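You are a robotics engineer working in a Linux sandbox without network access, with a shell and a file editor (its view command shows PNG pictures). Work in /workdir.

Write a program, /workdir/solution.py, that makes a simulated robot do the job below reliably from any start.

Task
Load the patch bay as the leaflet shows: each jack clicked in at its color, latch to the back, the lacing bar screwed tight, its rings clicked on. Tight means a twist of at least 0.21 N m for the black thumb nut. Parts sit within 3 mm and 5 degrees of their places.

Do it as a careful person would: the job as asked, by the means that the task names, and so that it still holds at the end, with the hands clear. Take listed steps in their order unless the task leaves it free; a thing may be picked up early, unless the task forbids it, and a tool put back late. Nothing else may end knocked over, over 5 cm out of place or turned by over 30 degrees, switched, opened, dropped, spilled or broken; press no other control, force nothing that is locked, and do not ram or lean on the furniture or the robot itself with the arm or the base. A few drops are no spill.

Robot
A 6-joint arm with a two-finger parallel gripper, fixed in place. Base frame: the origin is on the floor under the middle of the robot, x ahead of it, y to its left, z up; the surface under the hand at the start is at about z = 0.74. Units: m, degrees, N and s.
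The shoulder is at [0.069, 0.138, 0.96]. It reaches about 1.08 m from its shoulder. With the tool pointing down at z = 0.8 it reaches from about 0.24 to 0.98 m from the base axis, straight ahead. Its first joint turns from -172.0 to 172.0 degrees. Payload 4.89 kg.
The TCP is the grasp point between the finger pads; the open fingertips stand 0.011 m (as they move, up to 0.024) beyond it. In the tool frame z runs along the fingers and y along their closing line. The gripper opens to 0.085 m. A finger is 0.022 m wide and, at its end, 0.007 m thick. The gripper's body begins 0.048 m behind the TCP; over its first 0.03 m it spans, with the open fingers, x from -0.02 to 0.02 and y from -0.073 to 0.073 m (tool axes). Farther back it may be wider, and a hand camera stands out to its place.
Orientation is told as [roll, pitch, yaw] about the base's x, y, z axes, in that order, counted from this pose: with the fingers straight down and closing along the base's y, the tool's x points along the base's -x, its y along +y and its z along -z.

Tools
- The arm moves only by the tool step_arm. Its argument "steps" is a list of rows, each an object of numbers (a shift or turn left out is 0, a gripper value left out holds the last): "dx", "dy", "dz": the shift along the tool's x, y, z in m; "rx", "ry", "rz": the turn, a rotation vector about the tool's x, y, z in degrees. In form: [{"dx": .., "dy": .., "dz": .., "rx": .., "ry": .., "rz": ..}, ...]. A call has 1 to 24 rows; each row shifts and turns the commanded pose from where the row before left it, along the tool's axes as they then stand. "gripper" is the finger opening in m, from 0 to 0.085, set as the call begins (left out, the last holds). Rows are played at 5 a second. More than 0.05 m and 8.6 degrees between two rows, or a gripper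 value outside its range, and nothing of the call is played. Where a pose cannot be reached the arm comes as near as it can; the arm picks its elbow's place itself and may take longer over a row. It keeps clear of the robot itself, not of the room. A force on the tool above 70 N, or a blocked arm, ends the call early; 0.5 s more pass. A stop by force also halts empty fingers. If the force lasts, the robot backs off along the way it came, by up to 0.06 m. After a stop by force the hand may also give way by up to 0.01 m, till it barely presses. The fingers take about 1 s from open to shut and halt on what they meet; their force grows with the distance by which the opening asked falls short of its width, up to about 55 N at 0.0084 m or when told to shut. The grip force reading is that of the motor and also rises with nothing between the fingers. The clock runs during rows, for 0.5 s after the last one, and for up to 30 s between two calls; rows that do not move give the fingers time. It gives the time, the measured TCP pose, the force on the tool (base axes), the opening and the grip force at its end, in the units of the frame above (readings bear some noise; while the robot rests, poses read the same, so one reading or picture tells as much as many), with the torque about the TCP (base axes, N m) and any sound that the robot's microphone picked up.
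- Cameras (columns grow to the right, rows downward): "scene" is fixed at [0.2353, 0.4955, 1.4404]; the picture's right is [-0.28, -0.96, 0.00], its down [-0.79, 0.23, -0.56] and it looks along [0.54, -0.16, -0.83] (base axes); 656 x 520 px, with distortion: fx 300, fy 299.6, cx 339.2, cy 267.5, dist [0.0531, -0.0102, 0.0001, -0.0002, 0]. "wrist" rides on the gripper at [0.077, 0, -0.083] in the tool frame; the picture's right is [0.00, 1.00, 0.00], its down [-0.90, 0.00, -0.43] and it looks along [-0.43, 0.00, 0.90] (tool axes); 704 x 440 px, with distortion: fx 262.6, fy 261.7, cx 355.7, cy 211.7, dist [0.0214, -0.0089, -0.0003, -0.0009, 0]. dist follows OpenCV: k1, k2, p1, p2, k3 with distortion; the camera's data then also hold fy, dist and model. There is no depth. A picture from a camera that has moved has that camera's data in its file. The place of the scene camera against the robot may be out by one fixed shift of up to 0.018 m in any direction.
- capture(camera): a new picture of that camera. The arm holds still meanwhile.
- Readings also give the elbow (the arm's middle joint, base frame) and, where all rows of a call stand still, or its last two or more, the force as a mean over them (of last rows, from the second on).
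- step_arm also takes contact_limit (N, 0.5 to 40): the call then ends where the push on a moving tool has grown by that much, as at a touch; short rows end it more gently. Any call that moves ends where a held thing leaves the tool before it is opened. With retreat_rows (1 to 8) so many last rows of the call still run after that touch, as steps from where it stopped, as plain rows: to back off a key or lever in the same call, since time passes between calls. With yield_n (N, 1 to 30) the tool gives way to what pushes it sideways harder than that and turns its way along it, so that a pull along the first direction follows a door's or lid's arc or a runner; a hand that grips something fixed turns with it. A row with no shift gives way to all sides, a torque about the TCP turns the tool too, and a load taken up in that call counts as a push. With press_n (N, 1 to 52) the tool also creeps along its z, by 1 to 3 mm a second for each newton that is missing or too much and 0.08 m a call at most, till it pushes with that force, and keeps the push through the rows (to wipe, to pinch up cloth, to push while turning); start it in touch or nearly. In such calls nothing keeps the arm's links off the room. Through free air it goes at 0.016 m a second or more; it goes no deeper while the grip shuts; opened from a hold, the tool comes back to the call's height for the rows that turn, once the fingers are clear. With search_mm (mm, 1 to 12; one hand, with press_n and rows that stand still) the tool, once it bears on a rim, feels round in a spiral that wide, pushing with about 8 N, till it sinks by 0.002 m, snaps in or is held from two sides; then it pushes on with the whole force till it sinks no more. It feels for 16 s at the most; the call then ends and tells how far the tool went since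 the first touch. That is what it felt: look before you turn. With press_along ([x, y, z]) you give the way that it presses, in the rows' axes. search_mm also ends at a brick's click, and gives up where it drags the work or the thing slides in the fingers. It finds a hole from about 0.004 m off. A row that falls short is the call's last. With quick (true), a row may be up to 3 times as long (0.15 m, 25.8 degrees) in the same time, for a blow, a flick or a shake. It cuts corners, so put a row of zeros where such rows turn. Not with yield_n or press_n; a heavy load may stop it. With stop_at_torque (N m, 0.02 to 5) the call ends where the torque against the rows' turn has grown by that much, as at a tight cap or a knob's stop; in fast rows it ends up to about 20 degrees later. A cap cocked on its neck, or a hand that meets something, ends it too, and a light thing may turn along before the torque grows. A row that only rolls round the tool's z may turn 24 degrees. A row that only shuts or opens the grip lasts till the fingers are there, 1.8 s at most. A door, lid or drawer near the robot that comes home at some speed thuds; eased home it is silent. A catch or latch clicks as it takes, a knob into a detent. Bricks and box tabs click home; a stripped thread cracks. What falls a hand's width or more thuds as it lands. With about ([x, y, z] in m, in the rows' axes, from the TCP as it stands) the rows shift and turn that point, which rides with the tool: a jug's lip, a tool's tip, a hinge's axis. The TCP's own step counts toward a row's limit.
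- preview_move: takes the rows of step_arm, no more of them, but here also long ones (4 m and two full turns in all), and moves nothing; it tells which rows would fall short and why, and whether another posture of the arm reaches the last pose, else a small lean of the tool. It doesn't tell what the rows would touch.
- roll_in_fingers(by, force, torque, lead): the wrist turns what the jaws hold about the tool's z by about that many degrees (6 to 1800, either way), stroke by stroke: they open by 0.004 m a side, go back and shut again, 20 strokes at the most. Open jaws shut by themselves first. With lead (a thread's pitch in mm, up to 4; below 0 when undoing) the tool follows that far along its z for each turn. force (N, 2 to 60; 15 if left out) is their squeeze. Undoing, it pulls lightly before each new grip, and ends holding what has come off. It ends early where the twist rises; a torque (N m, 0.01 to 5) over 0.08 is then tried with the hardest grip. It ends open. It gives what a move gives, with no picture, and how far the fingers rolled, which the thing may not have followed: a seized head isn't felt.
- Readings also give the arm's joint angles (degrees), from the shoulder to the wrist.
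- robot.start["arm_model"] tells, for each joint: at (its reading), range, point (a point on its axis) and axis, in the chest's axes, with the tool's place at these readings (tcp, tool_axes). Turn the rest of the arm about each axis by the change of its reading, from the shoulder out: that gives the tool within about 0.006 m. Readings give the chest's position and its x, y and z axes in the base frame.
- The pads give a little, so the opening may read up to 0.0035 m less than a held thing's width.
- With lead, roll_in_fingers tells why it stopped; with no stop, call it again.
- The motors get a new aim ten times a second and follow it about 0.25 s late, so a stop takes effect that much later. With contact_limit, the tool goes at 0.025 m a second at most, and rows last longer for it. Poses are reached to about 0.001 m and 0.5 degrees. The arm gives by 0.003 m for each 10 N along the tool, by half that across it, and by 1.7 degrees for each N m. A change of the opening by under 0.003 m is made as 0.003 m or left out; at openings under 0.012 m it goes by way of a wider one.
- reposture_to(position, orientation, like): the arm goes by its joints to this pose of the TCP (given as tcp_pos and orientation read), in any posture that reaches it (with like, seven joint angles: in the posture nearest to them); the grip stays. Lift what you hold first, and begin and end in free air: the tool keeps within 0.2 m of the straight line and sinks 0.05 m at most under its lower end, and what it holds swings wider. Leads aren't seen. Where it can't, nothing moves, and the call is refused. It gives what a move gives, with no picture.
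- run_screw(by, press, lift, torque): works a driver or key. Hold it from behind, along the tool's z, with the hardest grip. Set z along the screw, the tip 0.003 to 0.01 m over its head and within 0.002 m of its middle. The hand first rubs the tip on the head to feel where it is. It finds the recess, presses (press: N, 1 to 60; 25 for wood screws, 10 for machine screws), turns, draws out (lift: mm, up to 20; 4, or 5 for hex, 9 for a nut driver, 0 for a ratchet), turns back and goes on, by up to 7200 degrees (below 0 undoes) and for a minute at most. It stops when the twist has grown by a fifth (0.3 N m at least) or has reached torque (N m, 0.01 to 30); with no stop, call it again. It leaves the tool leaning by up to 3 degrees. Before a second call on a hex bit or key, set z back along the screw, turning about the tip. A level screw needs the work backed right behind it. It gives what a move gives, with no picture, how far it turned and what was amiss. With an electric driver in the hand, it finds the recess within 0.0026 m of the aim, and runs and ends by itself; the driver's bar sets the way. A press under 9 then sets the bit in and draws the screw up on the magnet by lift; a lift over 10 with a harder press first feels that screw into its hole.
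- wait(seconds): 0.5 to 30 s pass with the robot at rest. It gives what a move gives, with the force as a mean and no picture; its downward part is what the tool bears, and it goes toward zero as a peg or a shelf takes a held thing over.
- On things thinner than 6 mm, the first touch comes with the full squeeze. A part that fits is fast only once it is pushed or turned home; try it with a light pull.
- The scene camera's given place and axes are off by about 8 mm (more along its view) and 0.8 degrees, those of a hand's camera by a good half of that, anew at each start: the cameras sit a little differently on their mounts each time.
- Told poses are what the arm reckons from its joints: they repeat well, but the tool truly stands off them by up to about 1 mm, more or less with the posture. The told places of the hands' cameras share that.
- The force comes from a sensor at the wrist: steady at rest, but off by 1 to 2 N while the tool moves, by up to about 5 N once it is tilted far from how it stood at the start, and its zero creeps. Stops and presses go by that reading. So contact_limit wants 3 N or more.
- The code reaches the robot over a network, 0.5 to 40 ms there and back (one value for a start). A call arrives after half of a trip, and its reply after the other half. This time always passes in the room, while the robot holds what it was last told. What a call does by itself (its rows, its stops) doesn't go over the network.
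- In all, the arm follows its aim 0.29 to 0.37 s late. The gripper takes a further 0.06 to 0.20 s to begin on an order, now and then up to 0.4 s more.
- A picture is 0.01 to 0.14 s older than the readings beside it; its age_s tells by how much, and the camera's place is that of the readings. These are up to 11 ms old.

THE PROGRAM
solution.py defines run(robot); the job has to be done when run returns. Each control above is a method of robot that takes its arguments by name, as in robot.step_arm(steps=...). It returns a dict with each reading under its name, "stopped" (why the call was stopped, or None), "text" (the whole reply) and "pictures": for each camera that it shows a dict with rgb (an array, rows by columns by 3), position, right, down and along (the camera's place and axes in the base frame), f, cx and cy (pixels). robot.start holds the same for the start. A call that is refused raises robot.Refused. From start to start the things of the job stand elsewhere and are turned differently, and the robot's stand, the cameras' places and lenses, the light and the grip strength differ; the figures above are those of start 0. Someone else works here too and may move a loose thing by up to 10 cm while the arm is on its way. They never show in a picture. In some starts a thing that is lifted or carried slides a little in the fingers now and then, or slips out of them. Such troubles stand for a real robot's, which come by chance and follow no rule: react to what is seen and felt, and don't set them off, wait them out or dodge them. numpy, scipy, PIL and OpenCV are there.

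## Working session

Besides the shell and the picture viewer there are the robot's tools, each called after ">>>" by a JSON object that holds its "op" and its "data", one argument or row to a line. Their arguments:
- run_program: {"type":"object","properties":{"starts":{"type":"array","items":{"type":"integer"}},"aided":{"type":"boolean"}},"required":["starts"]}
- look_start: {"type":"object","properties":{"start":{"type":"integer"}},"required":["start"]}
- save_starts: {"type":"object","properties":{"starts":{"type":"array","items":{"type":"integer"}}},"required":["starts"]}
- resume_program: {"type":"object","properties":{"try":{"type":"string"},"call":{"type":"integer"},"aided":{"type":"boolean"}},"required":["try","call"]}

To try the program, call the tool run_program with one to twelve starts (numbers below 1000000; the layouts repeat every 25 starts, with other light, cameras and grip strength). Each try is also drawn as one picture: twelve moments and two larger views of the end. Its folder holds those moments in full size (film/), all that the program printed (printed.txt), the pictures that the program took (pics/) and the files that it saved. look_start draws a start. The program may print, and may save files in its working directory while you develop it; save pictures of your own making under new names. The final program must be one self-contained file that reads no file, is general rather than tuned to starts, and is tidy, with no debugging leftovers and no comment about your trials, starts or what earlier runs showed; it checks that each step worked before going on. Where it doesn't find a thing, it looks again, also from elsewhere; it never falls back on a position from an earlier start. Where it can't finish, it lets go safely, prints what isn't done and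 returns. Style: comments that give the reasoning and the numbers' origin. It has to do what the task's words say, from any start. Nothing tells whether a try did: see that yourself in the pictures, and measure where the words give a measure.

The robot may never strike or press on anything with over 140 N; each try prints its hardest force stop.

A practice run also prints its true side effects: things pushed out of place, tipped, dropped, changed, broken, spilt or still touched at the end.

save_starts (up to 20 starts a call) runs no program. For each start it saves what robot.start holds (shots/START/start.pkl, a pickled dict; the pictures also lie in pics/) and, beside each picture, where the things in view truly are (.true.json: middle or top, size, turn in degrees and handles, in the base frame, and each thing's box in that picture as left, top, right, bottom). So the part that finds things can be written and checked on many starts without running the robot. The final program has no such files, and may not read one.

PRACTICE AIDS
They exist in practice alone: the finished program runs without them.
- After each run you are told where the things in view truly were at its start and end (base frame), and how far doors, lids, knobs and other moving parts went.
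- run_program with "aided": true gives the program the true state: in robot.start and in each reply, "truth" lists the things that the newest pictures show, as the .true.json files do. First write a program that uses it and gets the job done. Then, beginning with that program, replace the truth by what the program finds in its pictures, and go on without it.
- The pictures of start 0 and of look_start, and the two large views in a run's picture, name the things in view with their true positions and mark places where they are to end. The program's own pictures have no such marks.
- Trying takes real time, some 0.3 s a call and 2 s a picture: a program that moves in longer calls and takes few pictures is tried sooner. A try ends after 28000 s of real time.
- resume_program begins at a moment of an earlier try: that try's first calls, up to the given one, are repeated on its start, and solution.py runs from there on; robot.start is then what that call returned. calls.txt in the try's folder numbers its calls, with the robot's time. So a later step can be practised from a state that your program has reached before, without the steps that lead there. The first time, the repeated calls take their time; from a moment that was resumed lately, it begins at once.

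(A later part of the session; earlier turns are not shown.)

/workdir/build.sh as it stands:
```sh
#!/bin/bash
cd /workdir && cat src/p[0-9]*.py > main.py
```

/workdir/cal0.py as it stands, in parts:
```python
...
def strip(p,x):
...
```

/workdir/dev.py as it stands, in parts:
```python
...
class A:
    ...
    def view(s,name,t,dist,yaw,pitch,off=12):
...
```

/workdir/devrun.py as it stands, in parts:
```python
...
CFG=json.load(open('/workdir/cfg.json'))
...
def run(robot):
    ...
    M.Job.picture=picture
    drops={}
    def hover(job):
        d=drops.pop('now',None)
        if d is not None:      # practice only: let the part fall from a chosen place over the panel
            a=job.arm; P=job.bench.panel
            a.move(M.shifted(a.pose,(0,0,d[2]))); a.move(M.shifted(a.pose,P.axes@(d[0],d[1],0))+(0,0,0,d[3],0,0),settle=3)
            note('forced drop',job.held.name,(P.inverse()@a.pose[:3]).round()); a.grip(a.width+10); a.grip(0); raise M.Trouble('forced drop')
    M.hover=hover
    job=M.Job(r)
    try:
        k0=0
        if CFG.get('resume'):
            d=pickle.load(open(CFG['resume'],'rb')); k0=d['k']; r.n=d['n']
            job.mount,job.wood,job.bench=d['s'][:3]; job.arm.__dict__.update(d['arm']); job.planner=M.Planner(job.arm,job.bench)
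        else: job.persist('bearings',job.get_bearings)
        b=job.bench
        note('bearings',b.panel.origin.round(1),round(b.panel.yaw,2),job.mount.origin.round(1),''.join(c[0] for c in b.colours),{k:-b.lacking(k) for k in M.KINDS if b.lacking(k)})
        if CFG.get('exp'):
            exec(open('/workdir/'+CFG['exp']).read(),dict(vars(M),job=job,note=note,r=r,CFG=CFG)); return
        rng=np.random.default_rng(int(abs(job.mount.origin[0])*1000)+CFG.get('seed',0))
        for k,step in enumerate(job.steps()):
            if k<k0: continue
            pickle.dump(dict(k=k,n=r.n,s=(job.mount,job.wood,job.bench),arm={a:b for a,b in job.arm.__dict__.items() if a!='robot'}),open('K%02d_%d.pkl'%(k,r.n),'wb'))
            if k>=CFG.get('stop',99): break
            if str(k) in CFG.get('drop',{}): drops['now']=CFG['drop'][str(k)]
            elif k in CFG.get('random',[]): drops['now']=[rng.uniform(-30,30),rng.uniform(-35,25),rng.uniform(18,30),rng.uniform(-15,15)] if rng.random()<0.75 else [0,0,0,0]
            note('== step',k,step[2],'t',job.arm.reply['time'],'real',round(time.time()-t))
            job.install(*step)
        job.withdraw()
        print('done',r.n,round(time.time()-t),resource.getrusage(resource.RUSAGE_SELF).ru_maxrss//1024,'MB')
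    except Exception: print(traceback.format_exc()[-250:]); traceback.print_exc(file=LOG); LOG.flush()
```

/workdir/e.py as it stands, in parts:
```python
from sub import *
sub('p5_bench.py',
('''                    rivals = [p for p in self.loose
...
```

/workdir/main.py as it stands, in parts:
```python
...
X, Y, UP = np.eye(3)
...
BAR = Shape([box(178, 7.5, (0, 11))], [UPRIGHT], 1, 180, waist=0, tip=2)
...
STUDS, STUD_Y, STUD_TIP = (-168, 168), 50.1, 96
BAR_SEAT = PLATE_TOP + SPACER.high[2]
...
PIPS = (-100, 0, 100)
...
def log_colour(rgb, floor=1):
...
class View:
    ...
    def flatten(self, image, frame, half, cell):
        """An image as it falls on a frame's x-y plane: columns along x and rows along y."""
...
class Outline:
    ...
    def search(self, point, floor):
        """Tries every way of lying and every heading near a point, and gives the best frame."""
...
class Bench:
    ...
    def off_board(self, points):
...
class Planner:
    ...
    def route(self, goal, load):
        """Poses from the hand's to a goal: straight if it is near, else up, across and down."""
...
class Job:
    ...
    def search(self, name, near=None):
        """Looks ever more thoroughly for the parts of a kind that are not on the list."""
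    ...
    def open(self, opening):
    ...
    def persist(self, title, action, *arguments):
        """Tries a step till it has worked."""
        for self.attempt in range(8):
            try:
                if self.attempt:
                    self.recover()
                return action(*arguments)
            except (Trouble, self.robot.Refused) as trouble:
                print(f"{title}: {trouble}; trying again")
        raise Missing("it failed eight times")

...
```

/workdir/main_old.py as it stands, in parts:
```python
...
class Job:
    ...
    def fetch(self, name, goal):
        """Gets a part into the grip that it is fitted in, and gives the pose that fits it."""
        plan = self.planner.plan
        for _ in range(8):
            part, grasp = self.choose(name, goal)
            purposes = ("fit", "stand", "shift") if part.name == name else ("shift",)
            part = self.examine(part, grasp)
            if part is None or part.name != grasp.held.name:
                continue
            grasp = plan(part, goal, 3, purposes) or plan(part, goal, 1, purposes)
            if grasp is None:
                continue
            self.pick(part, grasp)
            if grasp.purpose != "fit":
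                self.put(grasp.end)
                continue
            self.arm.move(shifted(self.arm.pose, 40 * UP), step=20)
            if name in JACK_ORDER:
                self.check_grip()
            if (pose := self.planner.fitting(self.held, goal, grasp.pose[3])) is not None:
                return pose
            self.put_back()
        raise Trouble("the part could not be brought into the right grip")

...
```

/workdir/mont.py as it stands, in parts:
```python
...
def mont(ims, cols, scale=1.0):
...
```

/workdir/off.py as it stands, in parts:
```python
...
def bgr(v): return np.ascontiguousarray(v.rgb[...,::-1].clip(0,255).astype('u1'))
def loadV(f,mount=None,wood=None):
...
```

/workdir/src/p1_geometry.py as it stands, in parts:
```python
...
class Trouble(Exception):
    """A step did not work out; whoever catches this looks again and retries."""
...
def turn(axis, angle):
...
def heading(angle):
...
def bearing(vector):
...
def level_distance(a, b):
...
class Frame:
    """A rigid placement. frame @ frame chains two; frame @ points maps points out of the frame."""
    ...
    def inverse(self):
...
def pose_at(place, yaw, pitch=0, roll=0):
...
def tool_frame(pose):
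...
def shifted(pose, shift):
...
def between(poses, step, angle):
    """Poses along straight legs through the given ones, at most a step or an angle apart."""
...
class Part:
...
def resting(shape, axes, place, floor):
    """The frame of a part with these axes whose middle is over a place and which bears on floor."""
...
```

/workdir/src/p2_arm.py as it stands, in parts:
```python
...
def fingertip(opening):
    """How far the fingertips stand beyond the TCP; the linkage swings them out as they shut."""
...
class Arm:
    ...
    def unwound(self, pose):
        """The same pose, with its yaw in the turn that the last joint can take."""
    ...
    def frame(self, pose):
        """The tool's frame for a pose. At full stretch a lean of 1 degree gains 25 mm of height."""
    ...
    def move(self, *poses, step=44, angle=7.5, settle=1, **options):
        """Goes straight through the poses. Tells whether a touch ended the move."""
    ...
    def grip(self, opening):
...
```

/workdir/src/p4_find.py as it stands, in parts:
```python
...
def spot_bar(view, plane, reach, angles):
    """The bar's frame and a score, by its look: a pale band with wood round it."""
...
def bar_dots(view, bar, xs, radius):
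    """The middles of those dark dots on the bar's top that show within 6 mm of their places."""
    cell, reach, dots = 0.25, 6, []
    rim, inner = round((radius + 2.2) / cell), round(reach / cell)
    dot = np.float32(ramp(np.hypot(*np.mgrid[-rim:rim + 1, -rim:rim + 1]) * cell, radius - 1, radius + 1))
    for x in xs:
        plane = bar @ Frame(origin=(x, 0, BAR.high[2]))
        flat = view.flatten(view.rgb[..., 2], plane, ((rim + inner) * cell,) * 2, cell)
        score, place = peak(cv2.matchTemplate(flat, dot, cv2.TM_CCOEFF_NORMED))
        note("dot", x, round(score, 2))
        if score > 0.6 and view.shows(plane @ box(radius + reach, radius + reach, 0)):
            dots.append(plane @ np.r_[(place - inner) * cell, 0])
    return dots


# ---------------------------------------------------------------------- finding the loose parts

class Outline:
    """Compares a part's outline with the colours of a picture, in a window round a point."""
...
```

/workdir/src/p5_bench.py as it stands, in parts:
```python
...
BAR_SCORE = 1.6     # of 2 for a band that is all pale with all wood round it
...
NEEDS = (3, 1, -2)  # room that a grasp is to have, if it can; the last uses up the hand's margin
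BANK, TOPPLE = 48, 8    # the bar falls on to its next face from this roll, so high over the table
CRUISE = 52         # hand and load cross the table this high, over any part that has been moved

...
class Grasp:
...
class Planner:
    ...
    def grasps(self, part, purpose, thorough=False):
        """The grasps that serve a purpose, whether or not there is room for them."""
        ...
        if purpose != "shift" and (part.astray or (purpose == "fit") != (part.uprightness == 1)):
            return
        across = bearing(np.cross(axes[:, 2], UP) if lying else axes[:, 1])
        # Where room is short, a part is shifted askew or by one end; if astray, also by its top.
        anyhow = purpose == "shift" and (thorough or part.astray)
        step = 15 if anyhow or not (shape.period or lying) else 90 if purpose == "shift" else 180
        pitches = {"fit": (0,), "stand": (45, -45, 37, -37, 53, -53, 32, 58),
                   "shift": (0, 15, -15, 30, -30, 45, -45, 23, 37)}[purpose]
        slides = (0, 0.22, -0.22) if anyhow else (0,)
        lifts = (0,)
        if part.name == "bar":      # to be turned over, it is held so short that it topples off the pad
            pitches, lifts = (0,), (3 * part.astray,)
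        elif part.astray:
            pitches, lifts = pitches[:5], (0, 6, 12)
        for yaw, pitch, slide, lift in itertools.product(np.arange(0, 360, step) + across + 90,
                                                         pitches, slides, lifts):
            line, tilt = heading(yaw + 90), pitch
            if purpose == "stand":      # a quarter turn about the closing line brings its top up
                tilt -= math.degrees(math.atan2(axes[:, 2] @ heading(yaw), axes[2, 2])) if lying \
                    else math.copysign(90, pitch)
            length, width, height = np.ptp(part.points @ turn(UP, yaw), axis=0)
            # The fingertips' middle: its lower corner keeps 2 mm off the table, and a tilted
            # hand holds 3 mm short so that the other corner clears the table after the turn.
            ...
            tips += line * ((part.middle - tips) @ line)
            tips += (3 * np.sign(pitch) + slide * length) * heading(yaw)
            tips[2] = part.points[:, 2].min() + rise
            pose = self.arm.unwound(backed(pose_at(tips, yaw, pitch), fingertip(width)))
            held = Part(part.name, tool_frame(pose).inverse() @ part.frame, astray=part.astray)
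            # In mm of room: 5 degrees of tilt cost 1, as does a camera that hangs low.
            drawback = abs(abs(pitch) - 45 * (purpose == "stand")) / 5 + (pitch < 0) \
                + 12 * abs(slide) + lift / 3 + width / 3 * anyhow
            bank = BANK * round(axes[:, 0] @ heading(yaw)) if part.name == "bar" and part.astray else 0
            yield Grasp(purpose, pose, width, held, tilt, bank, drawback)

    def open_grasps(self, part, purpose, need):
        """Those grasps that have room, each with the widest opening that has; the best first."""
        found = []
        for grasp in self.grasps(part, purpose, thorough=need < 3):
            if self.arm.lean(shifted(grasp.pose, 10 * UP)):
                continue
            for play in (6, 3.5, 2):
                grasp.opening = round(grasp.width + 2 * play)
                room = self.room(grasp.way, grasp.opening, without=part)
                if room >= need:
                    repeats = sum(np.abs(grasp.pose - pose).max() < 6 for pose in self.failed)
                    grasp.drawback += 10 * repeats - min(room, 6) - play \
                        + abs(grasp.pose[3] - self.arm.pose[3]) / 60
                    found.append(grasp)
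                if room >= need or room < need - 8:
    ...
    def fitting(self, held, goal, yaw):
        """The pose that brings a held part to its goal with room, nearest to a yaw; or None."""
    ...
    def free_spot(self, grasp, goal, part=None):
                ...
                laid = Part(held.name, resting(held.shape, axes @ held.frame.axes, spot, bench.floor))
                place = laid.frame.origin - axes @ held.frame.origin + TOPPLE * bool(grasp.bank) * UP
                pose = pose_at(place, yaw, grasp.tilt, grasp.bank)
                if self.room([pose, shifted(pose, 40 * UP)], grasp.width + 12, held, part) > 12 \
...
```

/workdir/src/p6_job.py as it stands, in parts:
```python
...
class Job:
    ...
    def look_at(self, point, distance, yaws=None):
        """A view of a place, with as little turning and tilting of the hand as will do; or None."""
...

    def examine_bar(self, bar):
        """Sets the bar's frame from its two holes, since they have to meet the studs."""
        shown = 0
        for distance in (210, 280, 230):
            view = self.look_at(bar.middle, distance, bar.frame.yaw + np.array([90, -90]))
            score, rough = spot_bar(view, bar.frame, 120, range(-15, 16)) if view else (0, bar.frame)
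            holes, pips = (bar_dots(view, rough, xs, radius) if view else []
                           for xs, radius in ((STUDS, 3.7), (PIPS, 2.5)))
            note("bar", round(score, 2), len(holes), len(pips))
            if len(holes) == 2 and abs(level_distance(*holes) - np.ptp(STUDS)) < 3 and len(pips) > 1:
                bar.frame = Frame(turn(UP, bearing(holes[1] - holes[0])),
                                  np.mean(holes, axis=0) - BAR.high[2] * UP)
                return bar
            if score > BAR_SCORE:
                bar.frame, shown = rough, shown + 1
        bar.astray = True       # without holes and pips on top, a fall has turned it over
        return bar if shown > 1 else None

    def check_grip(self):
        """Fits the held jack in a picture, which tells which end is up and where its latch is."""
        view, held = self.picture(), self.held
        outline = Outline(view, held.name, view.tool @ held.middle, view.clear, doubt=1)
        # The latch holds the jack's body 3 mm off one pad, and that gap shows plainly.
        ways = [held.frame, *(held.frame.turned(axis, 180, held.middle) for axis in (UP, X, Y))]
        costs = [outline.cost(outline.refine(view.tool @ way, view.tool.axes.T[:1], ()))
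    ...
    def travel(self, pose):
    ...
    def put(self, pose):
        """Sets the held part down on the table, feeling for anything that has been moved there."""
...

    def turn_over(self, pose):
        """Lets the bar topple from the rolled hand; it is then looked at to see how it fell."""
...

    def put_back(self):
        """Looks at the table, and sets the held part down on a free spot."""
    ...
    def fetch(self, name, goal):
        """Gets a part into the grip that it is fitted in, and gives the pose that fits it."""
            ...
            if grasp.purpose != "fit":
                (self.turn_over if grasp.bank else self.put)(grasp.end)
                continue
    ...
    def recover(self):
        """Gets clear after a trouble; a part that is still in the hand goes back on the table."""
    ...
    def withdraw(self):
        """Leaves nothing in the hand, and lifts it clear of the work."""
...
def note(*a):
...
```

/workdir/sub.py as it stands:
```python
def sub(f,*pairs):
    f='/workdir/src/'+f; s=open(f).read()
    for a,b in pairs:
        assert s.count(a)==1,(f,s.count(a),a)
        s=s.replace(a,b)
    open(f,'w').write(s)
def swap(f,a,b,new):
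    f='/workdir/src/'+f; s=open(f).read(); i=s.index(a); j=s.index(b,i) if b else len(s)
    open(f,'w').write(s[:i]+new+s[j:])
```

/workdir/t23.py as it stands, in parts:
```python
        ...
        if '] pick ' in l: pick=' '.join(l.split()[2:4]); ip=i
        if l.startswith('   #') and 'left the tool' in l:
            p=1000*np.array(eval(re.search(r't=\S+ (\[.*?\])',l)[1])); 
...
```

View /workdir/v/a.png

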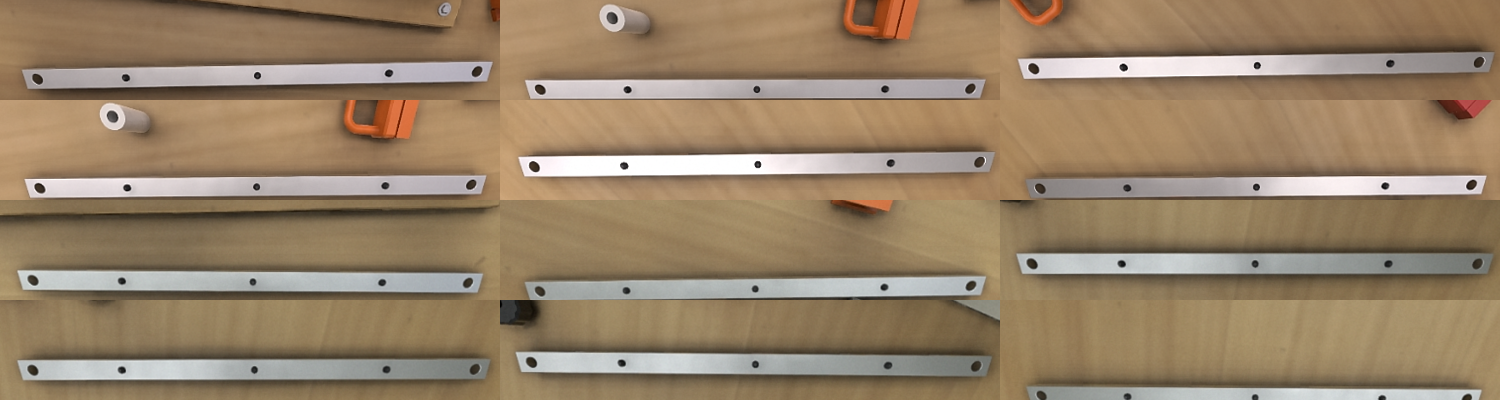

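```bash
cd /workdir; python - <<'E'
from sub import *
swap('p6_job.py','    def turn_over','    def put_back','')
sub('p6_job.py',('(self.turn_over if grasp.bank else self.put)(grasp.end)','self.put(grasp.end)'))
swap('p6_job.py','    def examine_bar','    def check_grip','''    def examine_bar(self, bar):
        """Sets the bar's frame from its two holes, since they have to meet the studs."""
        sides = []
        for distance, yaws in ((210, (90, -90)), (280, (90, -90)), (230, (90,)), (230, (-90,))):
            if not (view := self.look_at(bar.middle, distance, bar.frame.yaw + np.array(yaws))):
                continue
            score, rough = spot_bar(view, bar.frame, 120, range(-15, 16))
            holes, pips = bar_dots(view, rough, STUDS, 3.7), bar_dots(view, rough, PIPS, 2.5)
            note("bar", round(score, 2), len(holes), len(pips), round(pip_side(view, rough), 2))
            if len(holes) == 2 and abs(level_distance(*holes) - np.ptp(STUDS)) < 3 and len(pips) > 1:
                bar.frame = Frame(turn(UP, bearing(holes[1] - holes[0])),
                                  np.mean(holes, axis=0) - BAR.high[2] * UP)
                return bar
            if score > BAR_SCORE:
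                bar.frame = rough
                sides.append(pip_side(view, rough))
        if len(sides) < 2:
            return None
        # With no holes and pips on top, a fall has left it on its side.
        axes = bar.frame.axes @ turn(X, -math.copysign(90, sum(sides)))
        bar.frame, bar.astray = resting(BAR, axes, bar.middle, self.bench.floor), True
        return bar

''')
swap('p4_find.py','\n\n# ---------------------------------------------------------------------- finding the loose','\n\n# ---------------------------------------------------------------------- finding the loose','''

def pip_side(view, bar):
    """Which way along y the black pips stick out from a bar that lies on its side, by its sign."""
    contrast = 0
    for x, side in itertools.product(PIPS, (-1, 1)):
        plane = bar @ Frame(origin=(x, 8 * side, BAR.high[1]))
        line = view.flatten(log_colour(view.rgb)[1], plane, (12, 4), 1).mean(0)
        contrast += side * (np.median(line) - line.min())
    return contrast
''')
sub('p4_find.py',('''        note("dot", x, round(score, 2))
''',''))
sub('p5_bench.py',('''        slides = (0, 0.22, -0.22) if anyhow else (0,)
        lifts = (0,)
        if part.name == "bar":      # to be turned over, it is held so short that it topples off the pad
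            pitches, lifts = (0,), (3 * part.astray,)
        elif part.astray:
            pitches, lifts = pitches[:5], (0, 6, 12)
''','''        slides = (0, 0.22, -0.22) if anyhow else (0,)
        pitches, lifts = (pitches[:5], (0, 6, 12)) if part.astray else (pitches, (0,))
'''),('''            bank = BANK * round(axes[:, 0] @ heading(yaw)) if part.name == "bar" and part.astray else 0
            yield Grasp(purpose, pose, width, held, tilt, bank, drawback)
''','''            yield Grasp(purpose, pose, width, held, tilt, drawback=drawback)

    def rolling_grasps(self, bar):
        """Grasps for a bar that lies on its side. Rolled by over 36 degrees, it falls on its foot."""
        # It is held by its top 5 mm, so that its lower edge comes down before the lower finger does.
        place = bar.middle + (BAR.high[1] - 5 + fingertip(BAR.high[2])) * UP
        for yaw in bearing(bar.frame.axes[:, 0]) + np.array([0, 180]):
            pose = self.arm.unwound(pose_at(place, yaw))
            held = Part(bar.name, tool_frame(pose).inverse() @ bar.frame)
            bank = 45 * round(bar.frame.axes[:, 2] @ heading(yaw + 90))
            yield Grasp("stand", pose, BAR.high[2], held, 0, bank)
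'''),
('''        for grasp in self.grasps(part, purpose, thorough=need < 3):
''','''        rolled = part.name == "bar" and part.astray
        for grasp in self.rolling_grasps(part) if rolled else self.grasps(part, purpose, need < 3):
'''),
('''                grasp.end = self.fitting(grasp.held, goal, grasp.pose[3]) if purpose == "fit" \\''','''                grasp.end = self.fitting(grasp.held, goal, grasp.pose[3]) if grasp.purpose == "fit" \\'''),
('''                place = laid.frame.origin - axes @ held.frame.origin + TOPPLE * bool(grasp.bank) * UP
''','''                # A rolled hand's lower finger opens down on to the table; it feels the last 5 mm.
                place = laid.frame.origin - axes @ held.frame.origin + 5 * bool(grasp.bank) * UP
'''),
('''BANK, TOPPLE = 48, 8    # the bar falls on to its next face from this roll, so high over the table
''',''))
E
./build.sh; cat > x_tip.py <<'E'
b=job.bench; goal=b.panel@Frame(origin=(0,STUD_Y,BAR_SEAT)); a=job.arm; P=b.panel
for d in CFG['d']:
  try:
    pose=job.fetch('bar',goal); note('fetched',r.n)
    job.travel(shifted(pose,P.axes@d))
    a.grip(a.width+10); a.grip(0); note('forced drop',d)
  except Trouble as e: note('!!',e)
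  job.recover()
job.fetch('bar',goal); note('fetched',r.n)
job.withdraw()
E
echo '{"exp":"x_tip.py","per":{"0":{"d":[[0,12,50],[0,20,50],[0,28,40],[0,40,40],[0,16,40]]},"3":{"d":[[0,15,40],[0,24,40],[0,32,40],[0,36,40],[0,11,40]]}}}' > cfg.json
```

```text
(no output)
```

>>> {"op": "run_program", "data": {
  "starts": [0,3]
}}

```text
start 0: the program ran to its end; ended at 327 s after 176 calls; force stops 0; side effects: none; picture: runs/030_start0/film.png
truly, at the start (base frame, m): lacing bar middle [0.747, 0.482, 0.748], turned -83.0 degrees; bar spacer middle [0.465, 0.464, 0.761], turned -88.0 degrees; bar spacer middle [0.68, -0.062, 0.761], turned -142.0 degrees; blue network jack middle [0.474, 0.229, 0.748], turned -103.0 degrees; blue network jack middle [0.546, 0.727, 0.748], turned 66.0 degrees; yellow network jack middle [0.452, 0.622, 0.748], turned 46.0 degrees; blue network jack middle [0.544, 0.449, 0.748], turned 119.0 degrees; cream coax coupler middle [0.465, 0.41, 0.748], turned -43.0 degrees; red network jack middle [0.421, 0.205, 0.748], turned -114.0 degrees; green network jack middle [0.523, 0.337, 0.748], turned -105.0 degrees; blue network jack middle [0.38, 0.665, 0.748], turned -179.0 degrees; yellow network jack middle [0.55, 0.562, 0.748], turned -134.0 degrees; cream coax coupler middle [0.468, 0.685, 0.748], turned 59.0 degrees; red network jack middle [0.456, 0.123, 0.748], turned 114.0 degrees; green network jack middle [0.53, 0.194, 0.748], turned -106.0 degrees; black thumb nut middle [0.655, 0.72, 0.749], turned -120.0 degrees
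truly, at the end (base frame, m): lacing bar middle [0.689, 0.4, 0.76], turned 90.0 degrees; bar spacer middle [0.465, 0.464, 0.761], turned -88.0 degrees; bar spacer middle [0.68, -0.062, 0.761], turned -142.0 degrees; blue network jack middle [0.474, 0.229, 0.748], turned -103.0 degrees; blue network jack middle [0.546, 0.727, 0.748], turned 66.0 degrees; yellow network jack middle [0.452, 0.622, 0.748], turned 46.0 degrees; blue network jack middle [0.544, 0.449, 0.748], turned 119.0 degrees; cream coax coupler middle [0.465, 0.41, 0.748], turned -43.0 degrees; red network jack middle [0.421, 0.205, 0.748], turned -114.0 degrees; green network jack middle [0.523, 0.337, 0.748], turned -105.0 degrees; blue network jack middle [0.38, 0.665, 0.748], turned -179.0 degrees; yellow network jack middle [0.55, 0.562, 0.748], turned -134.0 degrees; cream coax coupler middle [0.468, 0.685, 0.748], turned 59.0 degrees; red network jack middle [0.456, 0.123, 0.748], turned 114.0 degrees; green network jack middle [0.53, 0.194, 0.748], turned -106.0 degrees; black thumb nut middle [0.655, 0.72, 0.749], turned -120.0 degrees
1622, in fetch
    part, grasp = self.choose(name, goal)
                  ~~~~~~~~~~~^^^^^^^^^^^^
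  File "/workdir/main.py", line 1616, in choose
    raise Trouble("there is no room to take the part")
main.Trouble: there is no room to take the part

start 3: the program ran to its end; ended at 421 s after 238 calls; force stops 0; side effects: none; picture: runs/030_start3/film.png
truly, at the start (base frame, m): lacing bar middle [0.749, 0.344, 0.748], turned 89.0 degrees; bar spacer middle [0.723, 0.745, 0.761], turned -166.0 degrees; bar spacer middle [0.471, 0.019, 0.761], turned 103.0 degrees; blue network jack middle [0.547, 0.239, 0.748], turned 57.0 degrees; blue network jack middle [0.495, 0.589, 0.748], turned 156.0 degrees; yellow network jack middle [0.482, 0.436, 0.748], turned -74.0 degrees; blue network jack middle [0.532, 0.294, 0.748], turned 78.0 degrees; cream coax coupler middle [0.455, 0.18, 0.748], turned -145.0 degrees; red network jack middle [0.442, 0.092, 0.748], turned 83.0 degrees; green network jack middle [0.566, 0.128, 0.748], turned 146.0 degrees; blue network jack middle [0.437, 0.546, 0.748], turned -97.0 degrees; yellow network jack middle [0.548, 0.414, 0.748], turned -120.0 degrees; cream coax coupler middle [0.418, 0.294, 0.748], turned 38.0 degrees; red network jack middle [0.524, -0.074, 0.748], turned 136.0 degrees; green network jack middle [0.507, 0.107, 0.748], turned 50.0 degrees; black thumb nut middle [0.474, 0.33, 0.749], turned -16.0 degrees
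truly, at the end (base frame, m): lacing bar middle [0.691, 0.3, 0.76], turned 91.0 degrees; bar spacer middle [0.723, 0.745, 0.761], turned -166.0 degrees; bar spacer middle [0.471, 0.019, 0.761], turned 103.0 degrees; blue network jack middle [0.547, 0.239, 0.748], turned 57.0 degrees; blue network jack middle [0.495, 0.589, 0.748], turned 156.0 degrees; yellow network jack middle [0.482, 0.436, 0.748], turned -74.0 degrees; blue network jack middle [0.532, 0.294, 0.748], turned 78.0 degrees; cream coax coupler middle [0.455, 0.18, 0.748], turned -145.0 degrees; red network jack middle [0.442, 0.092, 0.748], turned 83.0 degrees; green network jack middle [0.566, 0.128, 0.748], turned 146.0 degrees; blue network jack middle [0.437, 0.546, 0.748], turned -97.0 degrees; yellow network jack middle [0.548, 0.414, 0.748], turned -120.0 degrees; cream coax coupler middle [0.418, 0.294, 0.748], turned 38.0 degrees; red network jack middle [0.524, -0.074, 0.748], turned 136.0 degrees; green network jack middle [0.507, 0.107, 0.748], turned 50.0 degrees; black thumb nut middle [0.474, 0.33, 0.749], turned -16.0 degrees
n.py", line 1622, in fetch
    part, grasp = self.choose(name, goal)
                  ~~~~~~~~~~~^^^^^^^^^^^^
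  File "/workdir/main.py", line 1605, in choose
    raise Missing("no such part shows anywhere")
main.Missing: no such part shows anywhere
```

```bash
cd /workdir; for s in 0 3; do grep -v "^   #\| dot \|^  \|^Trace" runs/030_start$s/log.txt | tr '\n' ';' | cut -c1-2200; echo; done; ls runs/030_start0/V01[3-9]* runs/030_start3/V01[0-9]* | tr '\n' ' ' | sed 's/runs.030_start.\///g'
```

```text
[42] bearings [611.5 400.5 739.3] -89.95 [-2.1  5.7 -2.2] bbybcrgbycrg {'nut': 1};[44] bar 1.96 2 3 -0.23;[48] pick bar fit [746.4 483.1 764.7 -83.4   0.    0. ] 27 width 14.8 [-0.1  0.  -0. ];[49] fetched 49;[52] forced drop [0, 12, 50];[79] sought bar 0;[81] bar 1.96 2 3 0.08;[85] pick bar fit [753.1 399.4 764.7  89.9   0.    0. ] 27 width 14.8 [-0.3  0.  -0.5];[86] fetched 86;[89] forced drop [0, 20, 50];[115] sought bar 0;[117] bar 2.0 0 0 1.06;[119] bar 2.0 0 0 0.8;[122] bar 2.0 0 0 0.49;[125] bar 2.0 0 0 0.98;[129] pick bar stand [753.8 400.9 772.6  92.    0.    0. ] 23 width 12.1 [-0.1 -0.   0.6];[133] put [602.7  84.7 771.8 -29.7   0.   45. ] -4.0;[137] bar 1.95 2 3 -0.01;[141] pick bar fit [608.5  96.2 764.7 -29.2   0.    0. ] 27 width 14.8 [ 0.   0.  -0.2];[142] fetched 142;[145] forced drop [0, 28, 40];[172] sought bar 0;[172] !! there is no room to take the part;[174] sought bar 0;[174] !! there is no room to take the part;[176] sought bar 0;main.Trouble: there is no room to take the part;

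[42] bearings [612.2 300.4 741.1] -89.96 [-0.1  2.5 -3.7] bbybcrgbycrg {};[44] bar 1.96 2 3 0.03;[48] pick bar fit [749.4 344.6 766.5  88.7   0.    0. ] 27 width 14.8 [ 0.3  0.  -0. ];[49] fetched 49;[52] forced drop [0, 15, 40];[75] sought bar 0;[77] bar 1.89 0 0 0.64;[79] bar 1.87 0 0 0.57;[82] bar 1.92 0 0 0.38;[85] bar 1.89 0 0 0.68;[89] pick bar stand [723.6 299.9 774.4  90.    0.    0. ] 23 width 12.0 [-0. -0. -0.];[92] put [619.3   3.4 773.6  22.1   0.   45. ] -4.9;[96] bar 1.96 2 3 -0.25;[100] pick bar fit [616.1  13.7 766.5  22.    0.    0. ] 27 width 14.8 [ 0.3 -0.   0.3];[101] fetched 101;[104] forced drop [0, 24, 40];[173] sought bar 1;[238] sought bar 1;main.Missing: no such part shows anywhere;

V0137.pkl V0150.pkl V0152.pkl V0154.pkl V0157.pkl V0160.pkl V0162.pkl V0164.pkl V0166.pkl V0168.pkl V0170.pkl V0172.pkl V0174.pkl V0176.pkl V0109.pkl V0111.pkl V0113.pkl V0115.pkl V0117.pkl V0119.pkl V0121.pkl V0123.pkl V0125.pkl V0127.pkl V0129.pkl V0132.pkl V0134.pkl V0136.pkl V0138.pkl V0140.pkl V0142.pkl V0144.pkl V0147.pkl V0149.pkl V0151.pkl V0153.pkl V0155.pkl V0157.pkl V0160.pkl V0162.pkl V0164.pkl V0166.pkl V0168.pkl V0170.pkl V0173.pkl V0176.pkl V0178.pkl V0180.pkl V0182.pkl V0184.pkl V0186.pkl V0188.pkl V0190.pkl V0192.pkl V0194.pkl V0197.pkl V0199.pkl 
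```

```bash
cd /workdir; python - <<'E'
from off import *
ims=[bgr(loadV(f'runs/030_start{s}/V{n:04d}.pkl'))[:260] for s,n in ((0,150),(0,172),(3,109),(3,153),(3,155),(3,157))]
cv2.imwrite('v/a.png',mont(ims,2,1))
E
```

```text
(no output)
```

View /workdir/v/a.png

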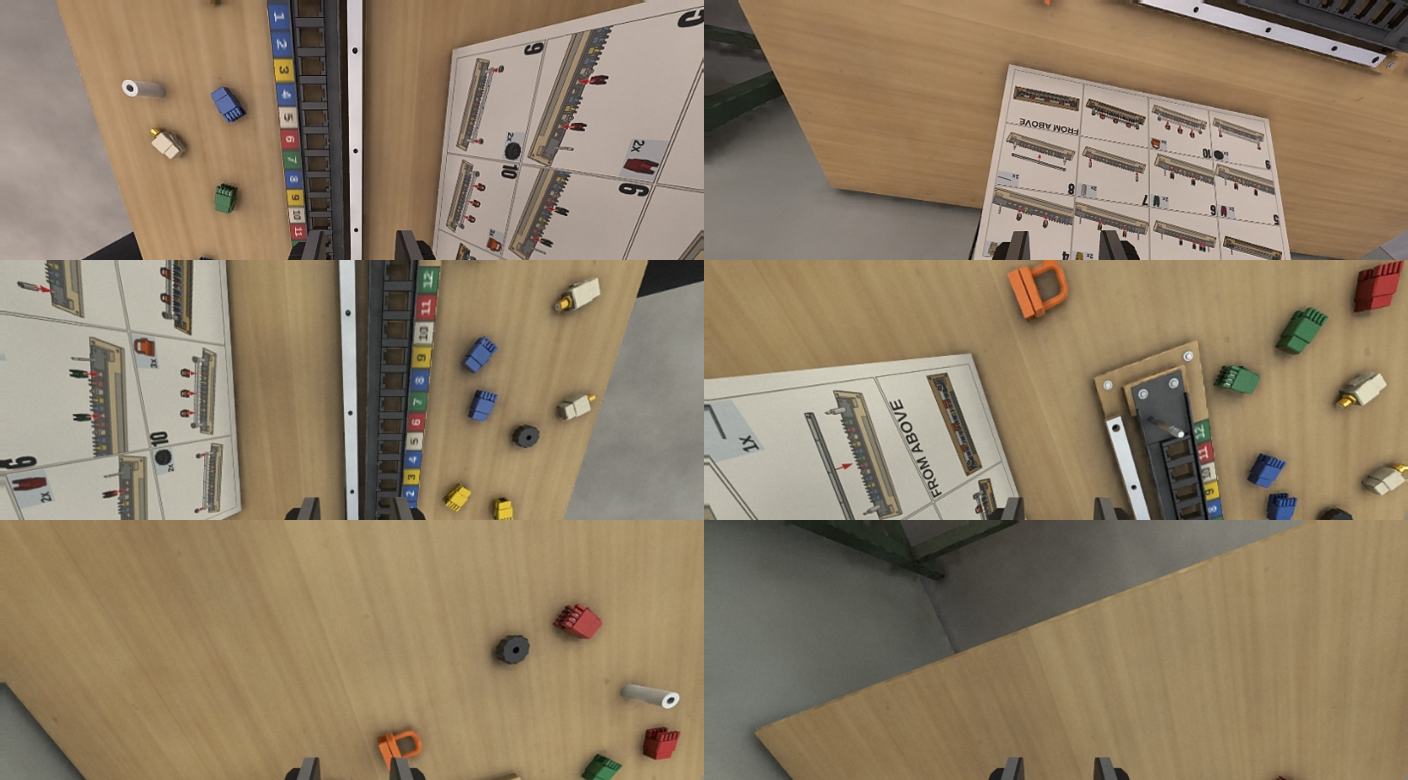

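```bash
cd /workdir; python - <<'E'
s=open('devrun.py').read()
s=s.replace("    M.hover=hover\n","""    M.hover=hover
    travel0=M.Job.travel
    def travel(job,pose):
        if drops.get('n',0)>0 and job.held and np.linalg.norm(pose[:3]-job.arm.pose[:3])>60 and job.bench.off_board(pose[:3]*(1,1,0)+(0,0,job.bench.floor+6))<0:
            drops['n']-=1; a=job.arm
            way=M.between([a.pose,*job.planner.route(pose,job.held)],10,7)
            far=[np.linalg.norm(p[:3]-pose[:3]) for p in way]; want=rng.uniform(*CFG.get('far',(10,140)))
            i=int(np.argmin([abs(f-want) for f in far])); a.move(*way[:i+1][::-1][::3][::-1],settle=2)
            note('forced drop',job.held.name,(job.bench.panel.inverse()@a.pose[:3]).round()); a.grip(a.width+10); a.grip(0); raise M.Trouble('forced drop')
        return travel0(job,pose)
    M.Job.travel=travel
""")
s=s.replace("            note('== step'","            drops['n']=CFG.get('times',{}).get(str(k),0)\n            note('== step'")
open('devrun.py','w').write(s)
E
cat > lg.py <<'E'
# lg.py run [from step] : condensed log
import sys,re,glob
for run in sorted(glob.glob('runs/'+sys.argv[1]+'*')):
    L=[l.strip() for l in open(run+'/log.txt') if not l.startswith('   #')]
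    steps=[]; 
    for l in L:
        if '== step' in l or not steps: steps.append([])
        steps[-1].append(l)
    print('##',run[5:],'steps',len(steps)-1,L[-1][:60])
    for s in steps:
        if not any('!!' in l or 'Error' in l or 'Missing' in l for l in s): continue
        out=[]
        for l in s:
            w=l.split()
            if len(w)<2: continue
            if w[1]=='==': out.append(f'{w[0]}STEP {w[3]} {w[4]}')
            elif w[1]=='pick': out.append(f'{w[0]}{w[2][:2]}.{w[3]} '+re.search(r'width (\S+)',l)[1])
            elif w[1]=='!!':
                t=l.split(': ',1)[1].replace('; trying again','')
                if t!='forced drop': out.append('!!'+('DROP' if 'left the tool' in t else t[:44]))
            elif w[1]=='forced': out.append(w[0]+'FD'+re.sub(r'\.|\s+',' ',l[l.rindex('['):]).replace('  ',' '))
            elif w[1]=='locate': out.append(w[0]+'loc'+re.sub(r'\s+',' ',l.split(']',2)[2]))
            elif w[1]=='sought': out.append(f'{w[0]}S{w[3]}')
            elif w[0].startswith('main.') or 'Error' in w[0]: out.append(l[:80])
        print('  ',' '.join(out)[:int(sys.argv[2]) if len(sys.argv)>2 else 520])
E
./build.sh; echo '{"quiet":1,"times":{"15":2,"16":2,"17":1,"18":1,"19":1,"3":1,"5":1,"8":1,"11":1}}' > cfg.json
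```

```text
(no output)
```

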